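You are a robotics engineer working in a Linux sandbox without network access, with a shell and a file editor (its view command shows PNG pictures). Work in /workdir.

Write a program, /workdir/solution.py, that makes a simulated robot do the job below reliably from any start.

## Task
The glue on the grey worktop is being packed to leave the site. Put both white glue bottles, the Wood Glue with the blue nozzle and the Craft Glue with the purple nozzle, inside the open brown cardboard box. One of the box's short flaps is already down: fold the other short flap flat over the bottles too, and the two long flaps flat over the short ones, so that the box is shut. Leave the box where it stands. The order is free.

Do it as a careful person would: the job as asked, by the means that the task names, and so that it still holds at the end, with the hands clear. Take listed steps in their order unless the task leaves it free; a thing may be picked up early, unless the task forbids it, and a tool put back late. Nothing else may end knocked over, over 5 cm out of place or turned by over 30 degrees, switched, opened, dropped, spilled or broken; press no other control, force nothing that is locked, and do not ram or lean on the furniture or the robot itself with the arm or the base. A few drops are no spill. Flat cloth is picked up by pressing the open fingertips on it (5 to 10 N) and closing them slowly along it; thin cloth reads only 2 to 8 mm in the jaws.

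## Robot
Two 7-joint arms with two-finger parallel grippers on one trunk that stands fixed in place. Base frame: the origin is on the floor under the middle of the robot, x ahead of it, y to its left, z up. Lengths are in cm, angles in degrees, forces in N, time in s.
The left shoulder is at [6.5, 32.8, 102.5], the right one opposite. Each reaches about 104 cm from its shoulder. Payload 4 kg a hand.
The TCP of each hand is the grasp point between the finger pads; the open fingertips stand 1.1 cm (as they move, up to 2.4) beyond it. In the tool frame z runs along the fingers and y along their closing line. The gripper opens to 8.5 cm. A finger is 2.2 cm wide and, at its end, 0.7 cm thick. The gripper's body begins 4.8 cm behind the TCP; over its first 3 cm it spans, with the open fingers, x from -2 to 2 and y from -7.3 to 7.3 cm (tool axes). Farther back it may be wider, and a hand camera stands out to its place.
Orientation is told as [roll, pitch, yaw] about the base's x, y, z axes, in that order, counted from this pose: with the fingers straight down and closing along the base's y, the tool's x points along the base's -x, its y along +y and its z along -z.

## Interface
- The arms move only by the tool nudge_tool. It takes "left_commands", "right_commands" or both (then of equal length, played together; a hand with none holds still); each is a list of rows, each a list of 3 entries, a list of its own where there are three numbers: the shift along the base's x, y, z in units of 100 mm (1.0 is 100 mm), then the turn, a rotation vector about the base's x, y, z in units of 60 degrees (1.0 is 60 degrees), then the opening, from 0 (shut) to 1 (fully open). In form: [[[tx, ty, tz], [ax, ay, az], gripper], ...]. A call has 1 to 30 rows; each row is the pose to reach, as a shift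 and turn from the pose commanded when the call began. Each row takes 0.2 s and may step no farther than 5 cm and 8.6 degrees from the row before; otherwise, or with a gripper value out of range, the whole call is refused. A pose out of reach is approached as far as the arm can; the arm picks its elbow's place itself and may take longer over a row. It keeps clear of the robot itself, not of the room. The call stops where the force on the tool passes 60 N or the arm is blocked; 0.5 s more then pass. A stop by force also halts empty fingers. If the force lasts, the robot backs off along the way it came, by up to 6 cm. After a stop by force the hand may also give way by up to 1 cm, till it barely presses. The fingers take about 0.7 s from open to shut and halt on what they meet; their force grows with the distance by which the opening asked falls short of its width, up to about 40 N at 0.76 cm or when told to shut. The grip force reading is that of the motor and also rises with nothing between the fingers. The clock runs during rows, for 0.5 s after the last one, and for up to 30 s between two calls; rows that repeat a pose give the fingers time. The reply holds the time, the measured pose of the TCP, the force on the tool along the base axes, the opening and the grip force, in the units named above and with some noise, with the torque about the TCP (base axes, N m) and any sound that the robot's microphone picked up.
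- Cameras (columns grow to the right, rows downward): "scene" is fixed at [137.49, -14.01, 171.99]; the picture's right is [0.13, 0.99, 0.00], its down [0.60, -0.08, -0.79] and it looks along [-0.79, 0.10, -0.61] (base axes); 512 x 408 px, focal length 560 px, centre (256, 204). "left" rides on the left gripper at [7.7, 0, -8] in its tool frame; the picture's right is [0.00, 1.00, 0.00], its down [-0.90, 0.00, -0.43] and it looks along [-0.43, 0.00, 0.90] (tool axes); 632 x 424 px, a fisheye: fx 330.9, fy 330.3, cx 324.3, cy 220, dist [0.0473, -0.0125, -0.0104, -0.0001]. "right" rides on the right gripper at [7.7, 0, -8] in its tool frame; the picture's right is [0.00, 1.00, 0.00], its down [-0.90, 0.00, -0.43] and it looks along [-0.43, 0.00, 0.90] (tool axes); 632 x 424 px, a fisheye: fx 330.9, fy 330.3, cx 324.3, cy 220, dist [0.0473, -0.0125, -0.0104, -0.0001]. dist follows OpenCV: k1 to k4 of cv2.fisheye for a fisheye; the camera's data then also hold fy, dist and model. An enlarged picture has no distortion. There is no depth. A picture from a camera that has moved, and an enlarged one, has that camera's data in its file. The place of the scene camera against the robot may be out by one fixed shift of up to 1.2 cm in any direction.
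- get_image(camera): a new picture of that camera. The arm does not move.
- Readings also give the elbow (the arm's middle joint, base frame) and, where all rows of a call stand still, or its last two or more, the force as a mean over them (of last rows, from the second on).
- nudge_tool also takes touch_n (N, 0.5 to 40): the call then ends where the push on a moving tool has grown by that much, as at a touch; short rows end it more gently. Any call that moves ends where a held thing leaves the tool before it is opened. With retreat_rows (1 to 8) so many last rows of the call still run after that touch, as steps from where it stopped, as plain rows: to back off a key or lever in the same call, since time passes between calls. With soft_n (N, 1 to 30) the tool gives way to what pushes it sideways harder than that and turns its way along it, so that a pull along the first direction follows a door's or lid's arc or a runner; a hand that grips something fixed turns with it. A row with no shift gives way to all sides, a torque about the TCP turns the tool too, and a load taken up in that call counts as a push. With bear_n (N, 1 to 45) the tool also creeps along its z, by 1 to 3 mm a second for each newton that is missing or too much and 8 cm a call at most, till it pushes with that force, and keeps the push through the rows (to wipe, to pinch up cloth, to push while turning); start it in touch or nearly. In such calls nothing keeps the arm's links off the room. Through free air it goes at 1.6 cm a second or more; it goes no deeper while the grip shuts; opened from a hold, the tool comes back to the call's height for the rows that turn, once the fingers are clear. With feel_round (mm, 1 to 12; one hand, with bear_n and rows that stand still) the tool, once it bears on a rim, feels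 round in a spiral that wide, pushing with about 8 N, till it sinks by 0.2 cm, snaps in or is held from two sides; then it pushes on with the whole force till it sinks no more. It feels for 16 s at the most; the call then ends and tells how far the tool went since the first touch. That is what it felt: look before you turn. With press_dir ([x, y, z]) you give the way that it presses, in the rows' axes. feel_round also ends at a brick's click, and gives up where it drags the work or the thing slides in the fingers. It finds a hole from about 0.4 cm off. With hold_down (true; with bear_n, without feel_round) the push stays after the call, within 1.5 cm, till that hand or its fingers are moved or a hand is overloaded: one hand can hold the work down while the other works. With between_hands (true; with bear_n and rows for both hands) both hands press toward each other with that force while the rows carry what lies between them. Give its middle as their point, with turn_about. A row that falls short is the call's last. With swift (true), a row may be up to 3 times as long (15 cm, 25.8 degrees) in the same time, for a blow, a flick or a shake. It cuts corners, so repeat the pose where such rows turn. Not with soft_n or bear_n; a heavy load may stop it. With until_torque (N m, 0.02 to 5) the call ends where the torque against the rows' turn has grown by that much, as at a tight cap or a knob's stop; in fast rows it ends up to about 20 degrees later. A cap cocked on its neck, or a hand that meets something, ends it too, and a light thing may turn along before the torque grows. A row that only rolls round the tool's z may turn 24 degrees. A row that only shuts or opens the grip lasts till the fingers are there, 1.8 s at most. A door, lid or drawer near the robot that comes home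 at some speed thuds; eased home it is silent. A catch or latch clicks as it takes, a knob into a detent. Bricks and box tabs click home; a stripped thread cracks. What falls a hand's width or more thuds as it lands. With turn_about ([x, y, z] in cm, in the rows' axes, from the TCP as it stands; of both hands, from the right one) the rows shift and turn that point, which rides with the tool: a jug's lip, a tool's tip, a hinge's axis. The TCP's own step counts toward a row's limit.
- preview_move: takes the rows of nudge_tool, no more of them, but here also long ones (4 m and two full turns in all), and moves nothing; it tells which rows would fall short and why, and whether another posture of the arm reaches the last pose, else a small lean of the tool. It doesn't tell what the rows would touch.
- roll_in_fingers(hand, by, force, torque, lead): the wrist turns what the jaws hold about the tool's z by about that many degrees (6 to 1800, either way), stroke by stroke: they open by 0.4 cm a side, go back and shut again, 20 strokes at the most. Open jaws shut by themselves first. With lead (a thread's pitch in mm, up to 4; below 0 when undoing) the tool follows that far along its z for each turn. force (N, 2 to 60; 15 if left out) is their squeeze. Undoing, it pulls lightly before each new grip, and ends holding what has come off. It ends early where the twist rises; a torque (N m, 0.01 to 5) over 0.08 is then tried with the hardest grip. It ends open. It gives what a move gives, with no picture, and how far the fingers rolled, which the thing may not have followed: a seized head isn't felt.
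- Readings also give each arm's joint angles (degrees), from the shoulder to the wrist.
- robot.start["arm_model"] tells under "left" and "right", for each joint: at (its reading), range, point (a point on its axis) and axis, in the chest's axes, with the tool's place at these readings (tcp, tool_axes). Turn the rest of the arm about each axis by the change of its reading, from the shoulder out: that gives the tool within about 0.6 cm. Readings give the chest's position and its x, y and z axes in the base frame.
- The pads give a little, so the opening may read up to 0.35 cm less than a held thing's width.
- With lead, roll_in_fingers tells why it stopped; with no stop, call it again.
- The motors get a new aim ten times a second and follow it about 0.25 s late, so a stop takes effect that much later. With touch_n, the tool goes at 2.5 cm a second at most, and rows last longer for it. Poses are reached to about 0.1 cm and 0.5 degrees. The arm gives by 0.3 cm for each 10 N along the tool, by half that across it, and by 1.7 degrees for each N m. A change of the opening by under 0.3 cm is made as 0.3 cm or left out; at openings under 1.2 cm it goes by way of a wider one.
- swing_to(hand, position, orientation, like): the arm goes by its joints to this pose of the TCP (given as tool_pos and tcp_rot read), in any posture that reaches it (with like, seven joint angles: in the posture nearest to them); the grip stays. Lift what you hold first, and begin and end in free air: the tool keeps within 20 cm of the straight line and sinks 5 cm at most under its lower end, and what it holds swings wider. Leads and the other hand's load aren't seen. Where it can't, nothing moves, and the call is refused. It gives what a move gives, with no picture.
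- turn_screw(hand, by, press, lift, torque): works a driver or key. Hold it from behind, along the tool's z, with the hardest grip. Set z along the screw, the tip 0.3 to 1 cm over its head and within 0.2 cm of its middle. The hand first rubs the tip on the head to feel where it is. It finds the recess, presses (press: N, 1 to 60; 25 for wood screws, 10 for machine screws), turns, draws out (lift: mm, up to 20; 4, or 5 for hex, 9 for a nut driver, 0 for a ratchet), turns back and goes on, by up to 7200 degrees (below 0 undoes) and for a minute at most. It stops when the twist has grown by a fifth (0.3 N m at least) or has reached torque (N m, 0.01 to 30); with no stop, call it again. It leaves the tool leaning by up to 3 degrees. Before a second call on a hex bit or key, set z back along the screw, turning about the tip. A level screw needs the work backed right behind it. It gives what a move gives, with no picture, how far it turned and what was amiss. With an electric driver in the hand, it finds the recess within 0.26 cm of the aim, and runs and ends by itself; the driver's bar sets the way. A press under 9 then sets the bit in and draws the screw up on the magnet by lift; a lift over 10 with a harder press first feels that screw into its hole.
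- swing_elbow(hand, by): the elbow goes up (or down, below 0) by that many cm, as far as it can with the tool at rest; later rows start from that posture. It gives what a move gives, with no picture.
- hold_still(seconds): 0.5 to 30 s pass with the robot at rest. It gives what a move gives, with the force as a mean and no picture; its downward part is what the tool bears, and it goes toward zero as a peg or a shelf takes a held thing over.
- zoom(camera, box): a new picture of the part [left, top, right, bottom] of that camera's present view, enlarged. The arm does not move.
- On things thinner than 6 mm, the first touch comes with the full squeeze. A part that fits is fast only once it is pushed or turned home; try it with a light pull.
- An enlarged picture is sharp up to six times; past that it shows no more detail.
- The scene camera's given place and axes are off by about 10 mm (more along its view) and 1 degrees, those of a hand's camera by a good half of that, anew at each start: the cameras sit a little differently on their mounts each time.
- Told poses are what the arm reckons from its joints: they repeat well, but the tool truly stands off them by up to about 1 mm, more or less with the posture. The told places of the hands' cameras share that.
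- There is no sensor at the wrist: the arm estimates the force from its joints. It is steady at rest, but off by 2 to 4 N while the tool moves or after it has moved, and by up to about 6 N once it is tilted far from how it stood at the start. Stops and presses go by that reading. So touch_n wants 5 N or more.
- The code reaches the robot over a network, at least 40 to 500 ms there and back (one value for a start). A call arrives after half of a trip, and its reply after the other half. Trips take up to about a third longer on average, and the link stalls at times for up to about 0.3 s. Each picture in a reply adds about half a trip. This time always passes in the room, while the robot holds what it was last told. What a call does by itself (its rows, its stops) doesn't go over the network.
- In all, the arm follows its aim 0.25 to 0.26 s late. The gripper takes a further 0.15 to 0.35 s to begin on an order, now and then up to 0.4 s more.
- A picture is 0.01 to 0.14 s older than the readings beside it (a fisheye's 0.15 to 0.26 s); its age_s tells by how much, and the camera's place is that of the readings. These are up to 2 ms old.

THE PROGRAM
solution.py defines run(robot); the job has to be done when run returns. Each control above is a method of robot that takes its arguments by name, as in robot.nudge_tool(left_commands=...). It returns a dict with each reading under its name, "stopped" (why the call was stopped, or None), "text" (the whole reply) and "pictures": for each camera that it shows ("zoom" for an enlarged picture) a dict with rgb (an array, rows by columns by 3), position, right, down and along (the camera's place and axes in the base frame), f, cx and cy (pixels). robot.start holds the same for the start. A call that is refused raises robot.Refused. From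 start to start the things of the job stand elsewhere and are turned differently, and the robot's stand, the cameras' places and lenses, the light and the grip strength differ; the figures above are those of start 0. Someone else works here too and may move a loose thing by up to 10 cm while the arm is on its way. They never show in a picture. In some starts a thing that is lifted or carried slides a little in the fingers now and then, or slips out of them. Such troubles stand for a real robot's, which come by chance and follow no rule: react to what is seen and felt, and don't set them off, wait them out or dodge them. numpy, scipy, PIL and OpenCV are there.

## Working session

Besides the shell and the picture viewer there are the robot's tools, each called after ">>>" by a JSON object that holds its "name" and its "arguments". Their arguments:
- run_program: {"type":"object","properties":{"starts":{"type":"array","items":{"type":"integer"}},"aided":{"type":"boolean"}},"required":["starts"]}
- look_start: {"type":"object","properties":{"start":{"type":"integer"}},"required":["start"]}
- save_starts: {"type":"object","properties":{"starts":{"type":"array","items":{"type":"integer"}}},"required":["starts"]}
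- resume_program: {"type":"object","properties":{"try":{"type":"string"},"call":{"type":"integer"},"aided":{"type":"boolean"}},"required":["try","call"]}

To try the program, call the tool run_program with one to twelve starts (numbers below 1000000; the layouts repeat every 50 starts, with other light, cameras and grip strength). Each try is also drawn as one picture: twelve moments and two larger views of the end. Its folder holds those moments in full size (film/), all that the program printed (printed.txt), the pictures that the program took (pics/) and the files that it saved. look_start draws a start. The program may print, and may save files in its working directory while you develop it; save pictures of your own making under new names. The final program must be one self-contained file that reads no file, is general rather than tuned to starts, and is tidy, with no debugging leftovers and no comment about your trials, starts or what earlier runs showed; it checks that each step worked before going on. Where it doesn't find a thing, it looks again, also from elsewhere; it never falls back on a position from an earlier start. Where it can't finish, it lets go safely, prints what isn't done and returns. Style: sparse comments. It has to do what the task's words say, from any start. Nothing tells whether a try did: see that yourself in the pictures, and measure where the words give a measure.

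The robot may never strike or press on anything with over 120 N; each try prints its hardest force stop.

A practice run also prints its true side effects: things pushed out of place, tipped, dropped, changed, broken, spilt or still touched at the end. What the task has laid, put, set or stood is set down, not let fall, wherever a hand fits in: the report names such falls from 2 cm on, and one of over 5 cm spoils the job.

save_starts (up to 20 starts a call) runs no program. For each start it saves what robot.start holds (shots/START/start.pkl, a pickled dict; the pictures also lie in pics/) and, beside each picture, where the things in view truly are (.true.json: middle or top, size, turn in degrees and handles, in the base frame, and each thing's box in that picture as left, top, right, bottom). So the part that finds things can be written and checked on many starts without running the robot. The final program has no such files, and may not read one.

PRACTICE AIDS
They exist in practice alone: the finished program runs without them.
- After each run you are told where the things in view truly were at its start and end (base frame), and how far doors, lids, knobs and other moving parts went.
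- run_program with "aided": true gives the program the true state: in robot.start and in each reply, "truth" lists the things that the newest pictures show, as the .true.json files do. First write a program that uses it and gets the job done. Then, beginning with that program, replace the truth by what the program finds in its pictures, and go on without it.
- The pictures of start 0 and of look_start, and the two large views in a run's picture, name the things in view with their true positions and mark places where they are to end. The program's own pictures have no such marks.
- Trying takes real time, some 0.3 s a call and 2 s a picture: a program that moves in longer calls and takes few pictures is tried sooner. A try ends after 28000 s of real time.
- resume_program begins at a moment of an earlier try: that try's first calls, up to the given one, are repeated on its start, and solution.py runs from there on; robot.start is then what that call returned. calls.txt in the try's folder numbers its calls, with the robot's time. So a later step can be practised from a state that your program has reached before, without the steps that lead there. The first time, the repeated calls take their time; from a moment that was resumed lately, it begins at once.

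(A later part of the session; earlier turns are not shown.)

>>> {"name": "run_program", "arguments": {"starts": [127,130,134,136,138,139,141,147,148,149,267,231], "aided": false}}

```text
start 127: the program ran to its end; ended at 132 s after 62 calls; force stops 0; side effects: none; picture: runs/020_start127/film.png
truly, at the start (base frame, cm): glue bottle middle [70.2, 28.3, 98.7], turned 51.0 degrees; cardboard box middle [72.7, -1.6, 101.3], turned 79.0 degrees; glue bottle middle [72.7, -50.6, 98.7], turned 136.0 degrees; cardboard box right flap middle [77.1, 20.1, 118.7], turned to 30.1 degrees (shut -90.0, open 60.0); cardboard box back flap middle [54.5, 2.1, 118.0], turned to 45.2 degrees (shut -90.0, open 60.0); cardboard box front flap middle [90.9, -5.3, 118.0], turned to 45.2 degrees (shut -90.0, open 60.0); cardboard box left flap middle [70.3, -13.2, 112.7], turned to -90.0 degrees (shut -90.0, open 60.0)
truly, at the end (base frame, cm): glue bottle middle [70.2, 28.3, 98.7], turned 51.0 degrees; cardboard box middle [72.7, -1.6, 101.3], turned 79.0 degrees; glue bottle middle [72.7, -50.6, 98.7], turned 136.0 degrees; cardboard box right flap middle [77.1, 20.1, 118.7], turned to 30.1 degrees (shut -90.0, open 60.0); cardboard box back flap middle [54.5, 2.1, 118.0], turned to 45.2 degrees (shut -90.0, open 60.0); cardboard box front flap middle [90.9, -5.3, 118.0], turned to 45.2 degrees (shut -90.0, open 60.0)
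truly, parts that move: cardboard box right flap turns from -90 (shut) to 60 (open) degrees: 30.1 at the start, 30.1 to 30.1 on the way, 30.1 at the end; cardboard box back flap turns from -90 (shut) to 60 (open) degrees: 45.2 at the start, 45.2 to 45.2 on the way, 45.2 at the end; cardboard box front flap turns from -90 (shut) to 60 (open) degrees: 45.2 at the start, 45.2 to 45.2 on the way, 45.2 at the end; cardboard box left flap turns from -90 (shut) to 60 (open) degrees: -90 at the start, -90 to -90 on the way, -90 at the end; sealant gun trigger slides from 0 (shut) to 28 (open) mm: -0 at the start, -0 to -0 on the way, -0 at the end; sealant gun rod slides from 0 (shut) to 135 (open) mm: 0 at the start, 0 to 0 on the way, 0 at the end; cordless glue gun trigger slides from 0 (shut) to 16 (open) mm: -0 at the start, -0 to -0 on the way, -0 at the end
Stopped: need at least one array to concatenate.
Not done: the Wood Glue is not in the box; the Craft Glue is not in the box; the short flap is not folded flat; the first long flap is not folded flat; the second long flap is not folded flat.

start 130: the program ran to its end; ended at 411 s after 159 calls; force stops 0; side effects: none; picture: runs/020_start130/film.png
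truly, at the start (base frame, cm): glue bottle middle [59.3, 53.9, 98.7], turned -99.0 degrees; cardboard box middle [68.3, 10.3, 101.3], turned -66.0 degrees; glue bottle middle [57.0, -44.0, 98.7], turned 35.0 degrees; cardboard box right flap middle [77.2, -10.0, 118.7], turned to 30.1 degrees (shut -90.0, open 60.0); cardboard box back flap middle [85.3, 17.7, 118.0], turned to 45.2 degrees (shut -90.0, open 60.0); cardboard box front flap middle [51.3, 2.9, 118.0], turned to 45.2 degrees (shut -90.0, open 60.0)
truly, at the end (base frame, cm): cardboard box middle [68.3, 10.3, 101.3], turned -66.0 degrees; cardboard box right flap middle [73.1, -0.5, 112.7], turned to -90.0 degrees (shut -90.0, open 60.0); cardboard box back flap middle [74.6, 13.1, 113.2], turned to -90.0 degrees (shut -90.0, open 60.0); cardboard box front flap middle [62.0, 7.5, 113.2], turned to -90.0 degrees (shut -90.0, open 60.0); cardboard box left flap middle [63.5, 21.2, 112.7], turned to -90.0 degrees (shut -90.0, open 60.0)
truly, parts that move: cardboard box right flap turns from -90 (shut) to 60 (open) degrees: 30.1 at the start, -90 to 30.1 on the way, -90 at the end; cardboard box back flap turns from -90 (shut) to 60 (open) degrees: 45.2 at the start, -90 to 45.8 on the way, -90 at the end; cardboard box front flap turns from -90 (shut) to 60 (open) degrees: 45.2 at the start, -90 to 45.5 on the way, -90 at the end; cardboard box left flap turns from -90 (shut) to 60 (open) degrees: -90 at the start, -90 to -90 on the way, -90 at the end; cordless glue gun trigger slides from 0 (shut) to 16 (open) mm: -0 at the start, -0 to -0 on the way, -0 at the end; cordless brad nailer safety nose slides from 0 (shut) to 8 (open) mm: -0 at the start, -0 to -0 on the way, -0 at the end;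 sealant gun trigger slides from 0 (shut) to 28 (open) mm: -0 at the start, -0 to -0 on the way, -0 at the end; sealant gun rod slides from 0 (shut) to 135 (open) mm: 0 at the start, 0 to 0 on the way, 0 at the end
Both bottles are in the box and it is shut.

start 134: the program ran to its end; ended at 326 s after 136 calls; force stops 0; side effects: none; picture: runs/020_start134/film.png
truly, at the start (base frame, cm): glue bottle middle [80.1, 31.2, 98.7], turned 89.0 degrees; cardboard box middle [73.0, 0.0, 101.3], turned 180.0 degrees; glue bottle middle [59.2, -26.6, 98.7], turned 152.0 degrees; cardboard box right flap middle [50.9, 0.0, 118.7], turned to 30.1 degrees (shut -90.0, open 60.0); cardboard box back flap middle [73.0, -18.5, 118.0], turned to 45.2 degrees (shut -90.0, open 60.0); cardboard box front flap middle [73.0, 18.5, 118.0], turned to 45.2 degrees (shut -90.0, open 60.0)
truly, at the end (base frame, cm): glue bottle middle [72.6, -6.3, 99.3], turned 31.0 degrees; cardboard box middle [73.0, 0.0, 101.3], turned -180.0 degrees; cardboard box right flap middle [61.2, 0.0, 112.7], turned to -90.0 degrees (shut -90.0, open 60.0); cardboard box back flap middle [73.0, -6.9, 113.2], turned to -90.0 degrees (shut -90.0, open 60.0); cardboard box front flap middle [73.0, 6.9, 113.2], turned to -90.0 degrees (shut -90.0, open 60.0)
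truly, parts that move: cardboard box right flap turns from -90 (shut) to 60 (open) degrees: 30.1 at the start, -90 to 30.1 on the way, -90 at the end; cardboard box back flap turns from -90 (shut) to 60 (open) degrees: 45.2 at the start, -90 to 45.6 on the way, -90 at the end; cardboard box front flap turns from -90 (shut) to 60 (open) degrees: 45.2 at the start, -90 to 45.4 on the way, -90 at the end; cardboard box left flap turns from -90 (shut) to 60 (open) degrees: -90 at the start, -90 to -90 on the way, -90 at the end; cordless glue gun trigger slides from 0 (shut) to 16 (open) mm: -0 at the start, -0 to -0 on the way, -0 at the end; cordless brad nailer safety nose slides from 0 (shut) to 8 (open) mm: -0 at the start, -0 to -0 on the way, -0 at the end; cordless glue gun switch slides from 0 (shut) to 12 (open) mm: 0 at the start, 0 to 0 on the way, 0 at the end; sealant gun trigger slides from 0 (shut) to 28 (open) mm: -0 at the start, -0 to -0 on the way, -0 at the end
Both bottles are in the box and it is shut.

start 136: the program ran to its end; ended at 316 s after 139 calls; force stops 0; side effects: none; picture: runs/020_start136/film.png
truly, at the start (base frame, cm): glue bottle middle [69.7, 42.5, 98.7], turned -53.0 degrees; cardboard box middle [68.3, -7.8, 101.3], turned 91.0 degrees; glue bottle middle [68.6, -47.3, 98.7], turned 79.0 degrees; cardboard box right flap middle [68.0, 14.3, 118.7], turned to 30.1 degrees (shut -90.0, open 60.0); cardboard box back flap middle [49.8, -8.1, 118.0], turned to 45.2 degrees (shut -90.0, open 60.0); cardboard box front flap middle [86.8, -7.5, 118.0], turned to 45.2 degrees (shut -90.0, open 60.0); cardboard box left flap middle [68.5, -19.6, 112.7], turned to -90.0 degrees (shut -90.0, open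 60.0)
truly, at the end (base frame, cm): cardboard box middle [68.3, -7.8, 101.3], turned 91.0 degrees; cardboard box right flap middle [68.1, 4.0, 112.7], turned to -90.0 degrees (shut -90.0, open 60.0); cardboard box back flap middle [61.4, -7.9, 113.2], turned to -90.0 degrees (shut -90.0, open 60.0); cardboard box front flap middle [75.2, -7.7, 113.2], turned to -90.0 degrees (shut -90.0, open 60.0); cardboard box left flap middle [68.5, -19.7, 112.7], turned to -90.0 degrees (shut -90.0, open 60.0)
truly, parts that move: cardboard box right flap turns from -90 (shut) to 60 (open) degrees: 30.1 at the start, -90 to 30.1 on the way, -90 at the end; cardboard box back flap turns from -90 (shut) to 60 (open) degrees: 45.2 at the start, -90 to 45.4 on the way, -90 at the end; cardboard box front flap turns from -90 (shut) to 60 (open) degrees: 45.2 at the start, -90 to 45.6 on the way, -90 at the end; cardboard box left flap turns from -90 (shut) to 60 (open) degrees: -90 at the start, -90 to -90 on the way, -90 at the end; cordless glue gun trigger slides from 0 (shut) to 16 (open) mm: -0 at the start, -0 to -0 on the way, -0 at the end; sealant gun trigger slides from 0 (shut) to 28 (open) mm: -0 at the start, -0 to -0 on the way, -0 at the end; sealant gun rod slides from 0 (shut) to 135 (open) mm: 0 at the start, 0 to 0 on the way, 0 at the end; cordless brad nailer safety nose slides from 0 (shut) to 8 (open) mm: -0 at the start, -0 to -0 on the way, -0 at the end
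Both bottles are in the box and it is shut.

start 138: the program ran to its end; ended at 482 s after 197 calls; force stops 0; side effects: none; picture: runs/020_start138/film.png
truly, at the start (base frame, cm): glue bottle middle [87.1, 35.0, 98.7], turned 73.0 degrees; cardboard box middle [70.9, -8.3, 101.3], turned -90.0 degrees; glue bottle middle [73.1, -32.3, 98.7], turned 30.0 degrees; cardboard box right flap middle [70.9, -30.4, 118.7], turned to 30.1 degrees (shut -90.0, open 60.0); cardboard box back flap middle [89.4, -8.3, 118.0], turned to 45.2 degrees (shut -90.0, open 60.0); cardboard box front flap middle [52.4, -8.3, 118.0], turned to 45.2 degrees (shut -90.0, open 60.0); piece of cornice with a glued bead middle [69.0, 51.0, 91.7], turned -93.0 degrees; cardboard box left flap middle [70.9, 3.5, 112.7], turned to -90.0 degrees (shut -90.0, open 60.0)
truly, at the end (base frame, cm): cardboard box middle [70.9, -8.3, 101.3], turned -90.0 degrees; cardboard box right flap middle [70.9, -20.2, 112.7], turned to -90.0 degrees (shut -90.0, open 60.0); cardboard box back flap middle [77.8, -8.3, 113.2], turned to -90.0 degrees (shut -90.0, open 60.0); cardboard box front flap middle [64.0, -8.3, 113.2], turned to -90.0 degrees (shut -90.0, open 60.0)
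truly, parts that move: cardboard box right flap turns from -90 (shut) to 60 (open) degrees: 30.1 at the start, -90 to 30.1 on the way, -90 at the end; cardboard box back flap turns from -90 (shut) to 60 (open) degrees: 45.2 at the start, -90 to 45.6 on the way, -90 at the end; cardboard box front flap turns from -90 (shut) to 60 (open) degrees: 45.2 at the start, -90 to 45.4 on the way, -90 at the end; cardboard box left flap turns from -90 (shut) to 60 (open) degrees: -90 at the start, -90 to -90 on the way, -90 at the end; sealant gun trigger slides from 0 (shut) to 28 (open) mm: -0 at the start, -0 to -0 on the way, -0 at the end; cordless brad nailer safety nose slides from 0 (shut) to 8 (open) mm: -0 at the start, -0 to -0 on the way, -0 at the end; cordless glue gun trigger slides from 0 (shut) to 16 (open) mm: -0 at the start, -0 to -0 on the way, -0 at the end; cordless brad nailer trigger slides from 0 (shut) to 7 (open) mm: -0 at the start, -0 to -0 on the way, -0 at the end
Both bottles are in the box and it is shut.

start 139: the program ran to its end; ended at 284 s after 136 calls; force stops 0; side effects: none; picture: runs/020_start139/film.png
truly, at the start (base frame, cm): glue bottle middle [83.0, 45.5, 98.7], turned 158.0 degrees; cardboard box middle [71.5, 4.7, 101.3], turned 90.0 degrees; glue bottle middle [73.3, -47.0, 98.7], turned -122.0 degrees; cardboard box right flap middle [71.7, 26.8, 118.7], turned to 30.1 degrees (shut -90.0, open 60.0); cardboard box back flap middle [53.0, 4.9, 118.0], turned to 45.2 degrees (shut -90.0, open 60.0); cardboard box front flap middle [90.0, 4.5, 118.0], turned to 45.2 degrees (shut -90.0, open 60.0); cardboard box left flap middle [71.4, -7.1, 112.7], turned to -90.0 degrees (shut -90.0,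 open 60.0)
truly, at the end (base frame, cm): glue bottle middle [78.4, 3.9, 99.3], turned 106.0 degrees; cardboard box middle [71.5, 4.7, 101.3], turned 89.0 degrees; cardboard box right flap middle [71.6, 16.5, 112.7], turned to -90.0 degrees (shut -90.0, open 60.0); cardboard box back flap middle [64.6, 4.8, 113.2], turned to -90.0 degrees (shut -90.0, open 60.0); cardboard box front flap middle [78.4, 4.6, 113.2], turned to -90.0 degrees (shut -90.0, open 60.0)
truly, parts that move: cardboard box right flap turns from -90 (shut) to 60 (open) degrees: 30.1 at the start, -90 to 30.1 on the way, -90 at the end; cardboard box back flap turns from -90 (shut) to 60 (open) degrees: 45.2 at the start, -90 to 45.4 on the way, -90 at the end; cardboard box front flap turns from -90 (shut) to 60 (open) degrees: 45.2 at the start, -90 to 45.6 on the way, -90 at the end; cardboard box left flap turns from -90 (shut) to 60 (open) degrees: -90 at the start, -90 to -90 on the way, -90 at the end; cordless brad nailer safety nose slides from 0 (shut) to 8 (open) mm: -0 at the start, -0 to -0 on the way, -0 at the end; cordless glue gun trigger slides from 0 (shut) to 16 (open) mm: -0 at the start, -0 to -0 on the way, -0 at the end; cordless glue gun switch slides from 0 (shut) to 12 (open) mm: 0 at the start, 0 to 0 on the way, 0 at the end; cordless glue gun stick slides from 0 (shut) to 55 (open) mm: -0 at the start, -0 to -0 on the way, -0 at the end
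Both bottles are in the box and it is shut.

start 141: the program ran to its end; ended at 359 s after 138 calls; force stops 0; side effects: none; picture: runs/020_start141/film.png
truly, at the start (base frame, cm): glue bottle middle [78.7, 31.3, 98.7], turned 171.0 degrees; cardboard box middle [71.6, -5.0, 101.3], turned 86.0 degrees; glue bottle middle [83.6, -41.0, 98.7], turned -28.0 degrees; cardboard box right flap middle [73.0, 17.1, 118.7], turned to 30.1 degrees (shut -90.0, open 60.0); cardboard box back flap middle [53.1, -3.8, 118.0], turned to 45.2 degrees (shut -90.0, open 60.0); cardboard box front flap middle [90.1, -6.2, 118.0], turned to 45.2 degrees (shut -90.0, open 60.0); cardboard box left flap middle [70.8, -16.8, 112.7], turned to -90.0 degrees (shut -90.0, open 60.0)
truly, at the end (base frame, cm): glue bottle middle [78.1, -5.5, 99.3], turned 126.0 degrees; cardboard box middle [71.6, -5.0, 101.3], turned 86.0 degrees; cardboard box right flap middle [72.4, 6.9, 112.7], turned to -90.0 degrees (shut -90.0, open 60.0); cardboard box back flap middle [64.7, -4.5, 113.2], turned to -90.0 degrees (shut -90.0, open 60.0); cardboard box front flap middle [78.5, -5.4, 113.2], turned to -90.0 degrees (shut -90.0, open 60.0); cardboard box left flap middle [70.9, -16.8, 112.7], turned to -90.0 degrees (shut -90.0, open 60.0)
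truly, parts that move: cardboard box right flap turns from -90 (shut) to 60 (open) degrees: 30.1 at the start, -90 to 30.1 on the way, -90 at the end; cardboard box back flap turns from -90 (shut) to 60 (open) degrees: 45.2 at the start, -90 to 45.4 on the way, -90 at the end; cardboard box front flap turns from -90 (shut) to 60 (open) degrees: 45.2 at the start, -90 to 45.6 on the way, -90 at the end; cardboard box left flap turns from -90 (shut) to 60 (open) degrees: -90 at the start, -90 to -90 on the way, -90 at the end; sealant gun trigger slides from 0 (shut) to 28 (open) mm: -0 at the start, -0 to -0 on the way, -0 at the end; cordless glue gun trigger slides from 0 (shut) to 16 (open) mm: -0 at the start, -0 to -0 on the way, -0 at the end; sealant gun rod slides from 0 (shut) to 135 (open) mm: 0 at the start, 0 to 0 on the way, 0 at the end; cordless glue gun switch slides from 0 (shut) to 12 (open) mm: 0 at the start, 0 to 0 on the way, 0 at the end
Both bottles are in the box and it is shut.

start 147: the program ran to its end; ended at 371 s after 161 calls; force stops 0; side effects: none; picture: runs/020_start147/film.png
truly, at the start (base frame, cm): glue bottle middle [82.1, 31.1, 98.7], turned -20.0 degrees; cardboard box middle [73.9, -0.1, 101.3], turned -91.0 degrees; glue bottle middle [66.4, -33.0, 98.7], turned -137.0 degrees; cardboard box right flap middle [73.6, -22.2, 118.7], turned to 30.1 degrees (shut -90.0, open 60.0); cardboard box back flap middle [92.4, -0.3, 118.0], turned to 45.2 degrees (shut -90.0, open 60.0); cardboard box front flap middle [55.4, 0.1, 118.0], turned to 45.2 degrees (shut -90.0, open 60.0); cardboard box left flap middle [74.0, 11.7, 112.7], turned to -90.0 degrees (shut -90.0, open 60.0)
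truly, at the end (base frame, cm): cardboard box middle [73.9, -0.1, 101.3], turned -91.0 degrees; cardboard box right flap middle [73.8, -11.9, 112.7], turned to -90.0 degrees (shut -90.0, open 60.0); cardboard box back flap middle [80.8, -0.2, 113.2], turned to -90.0 degrees (shut -90.0, open 60.0); cardboard box front flap middle [67.0, 0.0, 113.2], turned to -90.0 degrees (shut -90.0, open 60.0)
truly, parts that move: cardboard box right flap turns from -90 (shut) to 60 (open) degrees: 30.1 at the start, -90 to 30.1 on the way, -90 at the end; cardboard box back flap turns from -90 (shut) to 60 (open) degrees: 45.2 at the start, -90 to 45.6 on the way, -90 at the end; cardboard box front flap turns from -90 (shut) to 60 (open) degrees: 45.2 at the start, -90 to 45.4 on the way, -90 at the end; cardboard box left flap turns from -90 (shut) to 60 (open) degrees: -90 at the start, -90 to -90 on the way, -90 at the end; cordless glue gun trigger slides from 0 (shut) to 16 (open) mm: -0 at the start, -0 to -0 on the way, -0 at the end; sealant gun trigger slides from 0 (shut) to 28 (open) mm: -0 at the start, -0 to -0 on the way, -0 at the end; sealant gun rod slides from 0 (shut) to 135 (open) mm: 0 at the start, 0 to 0 on the way, 0 at the end; cordless glue gun switch slides from 0 (shut) to 12 (open) mm: 0 at the start, 0 to 0 on the way, 0 at the end
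Both bottles are in the box and it is shut.

start 148: the program ran to its end; ended at 319 s after 136 calls; force stops 0; side effects: none; picture: runs/020_start148/film.png
truly, at the start (base frame, cm): glue bottle middle [85.6, 37.6, 98.7], turned -173.0 degrees; cardboard box middle [71.4, 1.2, 101.3], turned -104.0 degrees; glue bottle middle [86.6, -33.0, 98.7], turned 3.0 degrees; cardboard box right flap middle [66.0, -20.3, 118.7], turned to 30.1 degrees (shut -90.0, open 60.0); cardboard box back flap middle [89.4, -3.3, 118.0], turned to 45.2 degrees (shut -90.0, open 60.0); cardboard box front flap middle [53.4, 5.7, 118.0], turned to 45.2 degrees (shut -90.0, open 60.0); cardboard box left flap middle [74.3, 12.7, 112.7], turned to -90.0 degrees (shut -90.0, open 60.0)
truly, at the end (base frame, cm): glue bottle middle [74.8, -11.0, 99.3], turned 157.0 degrees; cardboard box middle [71.4, 1.2, 101.3], turned -104.0 degrees; glue bottle middle [75.7, 0.4, 99.3], turned 25.0 degrees; cardboard box right flap middle [68.5, -10.3, 112.7], turned to -90.0 degrees (shut -90.0, open 60.0); cardboard box back flap middle [78.1, -0.5, 113.2], turned to -90.0 degrees (shut -90.0, open 60.0); cardboard box front flap middle [64.7, 2.9, 113.2], turned to -90.0 degrees (shut -90.0, open 60.0)
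truly, parts that move: cardboard box right flap turns from -90 (shut) to 60 (open) degrees: 30.1 at the start, -90 to 30.1 on the way, -90 at the end; cardboard box back flap turns from -90 (shut) to 60 (open) degrees: 45.2 at the start, -90 to 45.6 on the way, -90 at the end; cardboard box front flap turns from -90 (shut) to 60 (open) degrees: 45.2 at the start, -90 to 45.4 on the way, -90 at the end; cardboard box left flap turns from -90 (shut) to 60 (open) degrees: -90 at the start, -90 to -90 on the way, -90 at the end; cordless brad nailer safety nose slides from 0 (shut) to 8 (open) mm: -0 at the start, -0 to -0 on the way, -0 at the end; cordless glue gun trigger slides from 0 (shut) to 16 (open) mm: -0 at the start, -0 to -0 on the way, -0 at the end; cordless glue gun switch slides from 0 (shut) to 12 (open) mm: 0 at the start, 0 to 0 on the way, 0 at the end; cordless brad nailer trigger slides from 0 (shut) to 7 (open) mm: -0 at the start, -0 to -0 on the way, -0 at the end
Both bottles are in the box and it is shut.

start 149: the program ran to its end; ended at 292 s after 138 calls; force stops 0; side effects: none; picture: runs/020_start149/film.png
truly, at the start (base frame, cm): glue bottle middle [79.5, 31.3, 98.7], turned 112.0 degrees; cardboard box middle [73.2, 0.9, 101.3], turned -75.0 degrees; glue bottle middle [70.3, -40.5, 98.7], turned 142.0 degrees; cardboard box right flap middle [79.0, -20.5, 118.7], turned to 30.1 degrees (shut -90.0, open 60.0); cardboard box back flap middle [91.1, 5.8, 118.0], turned to 45.2 degrees (shut -90.0, open 60.0); cardboard box front flap middle [55.3, -4.0, 118.0], turned to 45.2 degrees (shut -90.0, open 60.0); cardboard box left flap middle [70.1, 12.3, 112.7], turned to -90.0 degrees (shut -90.0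, open 60.0)
truly, at the end (base frame, cm): cardboard box middle [73.2, 0.9, 101.3], turned -75.0 degrees; cardboard box right flap middle [76.3, -10.5, 112.7], turned to -90.0 degrees (shut -90.0, open 60.0); cardboard box back flap middle [79.9, 2.7, 113.2], turned to -90.0 degrees (shut -90.0, open 60.0); cardboard box front flap middle [66.5, -0.9, 113.2], turned to -90.0 degrees (shut -90.0, open 60.0)
truly, parts that move: cardboard box right flap turns from -90 (shut) to 60 (open) degrees: 30.1 at the start, -90 to 30.1 on the way, -90 at the end; cardboard box back flap turns from -90 (shut) to 60 (open) degrees: 45.2 at the start, -90 to 45.8 on the way, -90 at the end; cardboard box front flap turns from -90 (shut) to 60 (open) degrees: 45.2 at the start, -90 to 45.4 on the way, -90 at the end; cardboard box left flap turns from -90 (shut) to 60 (open) degrees: -90 at the start, -90 to -90 on the way, -90 at the end; cordless glue gun trigger slides from 0 (shut) to 16 (open) mm: -0 at the start, -0 to -0 on the way, -0 at the end; cordless brad nailer safety nose slides from 0 (shut) to 8 (open) mm: -0 at the start, -0 to -0 on the way, -0 at the end; cordless glue gun switch slides from 0 (shut) to 12 (open) mm: 0 at the start, 0 to 0 on the way, 0 at the end; sealant gun rod slides from 0 (shut) to 135 (open) mm: 0 at the start, 0 to 0 on the way, 0 at the end
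Both bottles are in the box and it is shut.

start 267: the program ran to its end; ended at 558 s after 198 calls; force stops 0; side effects: none; picture: runs/020_start267/film.png
truly, at the start (base frame, cm): glue bottle middle [90.5, -21.5, 98.7], turned 22.0 degrees; cardboard box middle [59.8, -33.0, 101.3], turned 51.0 degrees; glue bottle middle [7.9, -74.7, 98.7], turned 158.0 degrees; cardboard box right flap middle [73.6, -15.7, 118.7], turned to 30.1 degrees (shut -90.0, open 60.0); cardboard box back flap middle [45.3, -21.4, 118.0], turned to 45.2 degrees (shut -90.0, open 60.0); cardboard box front flap middle [74.3, -44.5, 118.0], turned to 45.2 degrees (shut -90.0, open 60.0); cardboard box left flap middle [52.4, -42.2, 112.7], turned to -90.0 degrees (shut -90.0, open 60.0)
truly, at the end (base frame, cm): cardboard box middle [59.8, -33.0, 101.3], turned 51.0 degrees; glue bottle middle [62.8, -27.5, 99.3], turned -174.0 degrees; cardboard box right flap middle [67.2, -23.7, 112.7], turned to -90.0 degrees (shut -90.0, open 60.0); cardboard box back flap middle [54.4, -28.6, 113.2], turned to -90.0 degrees (shut -90.0, open 60.0); cardboard box front flap middle [65.2, -37.3, 113.2], turned to -90.0 degrees (shut -90.0, open 60.0); cardboard box left flap middle [52.4, -42.2, 112.7], turned to -90.0 degrees (shut -90.0, open 60.0)
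truly, parts that move: cardboard box right flap turns from -90 (shut) to 60 (open) degrees: 30.1 at the start, -90 to 30.1 on the way, -90 at the end; cardboard box back flap turns from -90 (shut) to 60 (open) degrees: 45.2 at the start, -90 to 45.4 on the way, -90 at the end; cardboard box front flap turns from -90 (shut) to 60 (open) degrees: 45.2 at the start, -90 to 45.6 on the way, -90 at the end; cardboard box left flap turns from -90 (shut) to 60 (open) degrees: -90 at the start, -90 to -90 on the way, -90 at the end; cordless glue gun trigger slides from 0 (shut) to 16 (open) mm: -0 at the start, -0 to -0 on the way, -0 at the end; cordless glue gun switch slides from 0 (shut) to 12 (open) mm: 0 at the start, 0 to 0 on the way, 0 at the end; sealant gun rod slides from 0 (shut) to 135 (open) mm: 0 at the start, 0 to 0 on the way, 0 at the end; cordless glue gun stick slides from 0 (shut) to 55 (open) mm: -0 at the start, -0 to -0 on the way, -0 at the end
Both bottles are in the box and it is shut.

start 231: the program ran to its end; ended at 9 s after 6 calls; force stops 0; side effects: none; picture: runs/020_start231/film.png
truly, at the start (base frame, cm): glue bottle middle [63.2, 26.6, 98.7], turned -75.0 degrees; cardboard box middle [83.0, 5.0, 101.3], turned 180.0 degrees; glue bottle middle [74.4, -21.6, 98.7], turned 148.0 degrees; cardboard box right flap middle [60.9, 5.0, 118.7], turned to 30.1 degrees (shut -90.0, open 60.0); cardboard box back flap middle [83.0, -13.5, 118.0], turned to 45.2 degrees (shut -90.0, open 60.0); cardboard box front flap middle [83.0, 23.5, 118.0], turned to 45.2 degrees (shut -90.0, open 60.0)
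truly, at the end (base frame, cm): glue bottle middle [63.2, 26.6, 98.7], turned -75.0 degrees; cardboard box middle [83.0, 5.0, 101.3], turned 180.0 degrees; glue bottle middle [74.4, -21.6, 98.7], turned 148.0 degrees; cardboard box right flap middle [60.9, 5.0, 118.7], turned to 30.1 degrees (shut -90.0, open 60.0); cardboard box back flap middle [83.0, -13.5, 118.0], turned to 45.2 degrees (shut -90.0, open 60.0); cardboard box front flap middle [83.0, 23.5, 118.0], turned to 45.2 degrees (shut -90.0, open 60.0)
truly, parts that move: cardboard box right flap turns from -90 (shut) to 60 (open) degrees: 30.1 at the start, 30.1 to 30.1 on the way, 30.1 at the end; cardboard box back flap turns from -90 (shut) to 60 (open) degrees: 45.2 at the start, 45.2 to 45.2 on the way, 45.2 at the end; cardboard box front flap turns from -90 (shut) to 60 (open) degrees: 45.2 at the start, 45.2 to 45.2 on the way, 45.2 at the end
Stopped: left arm: it fell short.
Not done: nothing is packed.
```

```bash
cd /workdir; cat runs/020_start127/printed.txt; cat runs/020_start127/calls.txt | cut -c1-200 | head -70; echo; cat runs/020_start231/printed.txt; cat runs/020_start231/calls.txt | cut -c1-400; ls runs/020_start127/ runs/020_start127/pics | head -80
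```

```text
Stopped: need at least one array to concatenate.
Not done: the Wood Glue is not in the box; the Craft Glue is not in the box; the short flap is not folded flat; the first long flap is not folded flat; the second long flap is not folded flat.
1 1.7 s nudge_tool
2 3.5 s nudge_tool
3 3.9 s get_image
4 8.9 s swing_to
5 12.4 s swing_to
6 16.1 s swing_to
7 19.7 s swing_to
8 23.4 s swing_to
9 27.0 s swing_to
10 30.2 s nudge_tool
11 30.6 s get_image
12 33.0 s nudge_tool
13 33.3 s get_image
14 37.4 s nudge_tool
15 37.7 s get_image
16 42.1 s nudge_tool
17 44.5 s swing_to
18 46.6 s swing_to
19 48.7 s swing_to
20 51.7 s nudge_tool
21 52.0 s get_image
22 54.5 s nudge_tool
23 54.8 s get_image
24 58.9 s nudge_tool
25 59.2 s get_image
26 63.0 s nudge_tool
27 65.3 s swing_to
28 67.2 s swing_to
29 69.2 s swing_to
30 69.5 s get_image
31 71.0 s get_image
32 72.0 s get_image
33 74.5 s nudge_tool
34 74.9 s get_image
35 76.5 s nudge_tool
36 76.8 s get_image
37 77.2 s get_image
38 79.2 s get_image
39 81.7 s nudge_tool
40 83.9 s nudge_tool
41 84.2 s get_image
42 85.8 s nudge_tool
43 86.1 s get_image
44 86.5 s get_image
45 90.3 s nudge_tool
46 102.5 s nudge_tool
47 105.7 s nudge_tool
48 106.1 s get_image
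49 107.0 s get_image
50 109.2 s nudge_tool
51 109.5 s get_image
52 111.5 s nudge_tool
53 111.8 s get_image
54 114.0 s nudge_tool
55 115.5 s nudge_tool
56 115.8 s get_image
57 116.3 s get_image
58 120.7 s nudge_tool
59 122.2 s nudge_tool
60 124.3 s nudge_tool
61 127.7 s nudge_tool
62 131.3 s nudge_tool

Stopped: left arm: it fell short.
Not done: nothing is packed.
1 1.6 s nudge_tool
2 3.2 s nudge_tool
3 3.4 s get_image
4 6.2 s nudge_tool
5 7.4 s nudge_tool
6 8.5 s nudge_tool
runs/020_start127/:
calls.txt
film
film.png
pics
printed.txt
solution.py

runs/020_start127/pics:
000_left.json
000_left.png
000_right.json
000_right.png
000_scene.json
000_scene.png
003_scene.json
003_scene.png
015_left.json
015_left.png
017_left.json
017_left.png
020_left.json
020_left.png
028_right.json
028_right.png
030_right.json
030_right.png
033_right.json
033_right.png
039_scene.json
039_scene.png
040_scene.json
040_scene.png
041_scene.json
041_scene.png
043_right.json
043_right.png
045_right.json
045_right.png
046_scene.json
046_scene.png
047_scene.json
047_scene.png
050_left.json
050_left.png
053_left.json
053_left.png
054_scene.json
054_scene.png
059_scene.json
059_scene.png
060_left.json
060_left.png
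062_left.json
062_left.png
064_left.json
064_left.png
068_left.json
068_left.png
069_scene.json
069_scene.png
```

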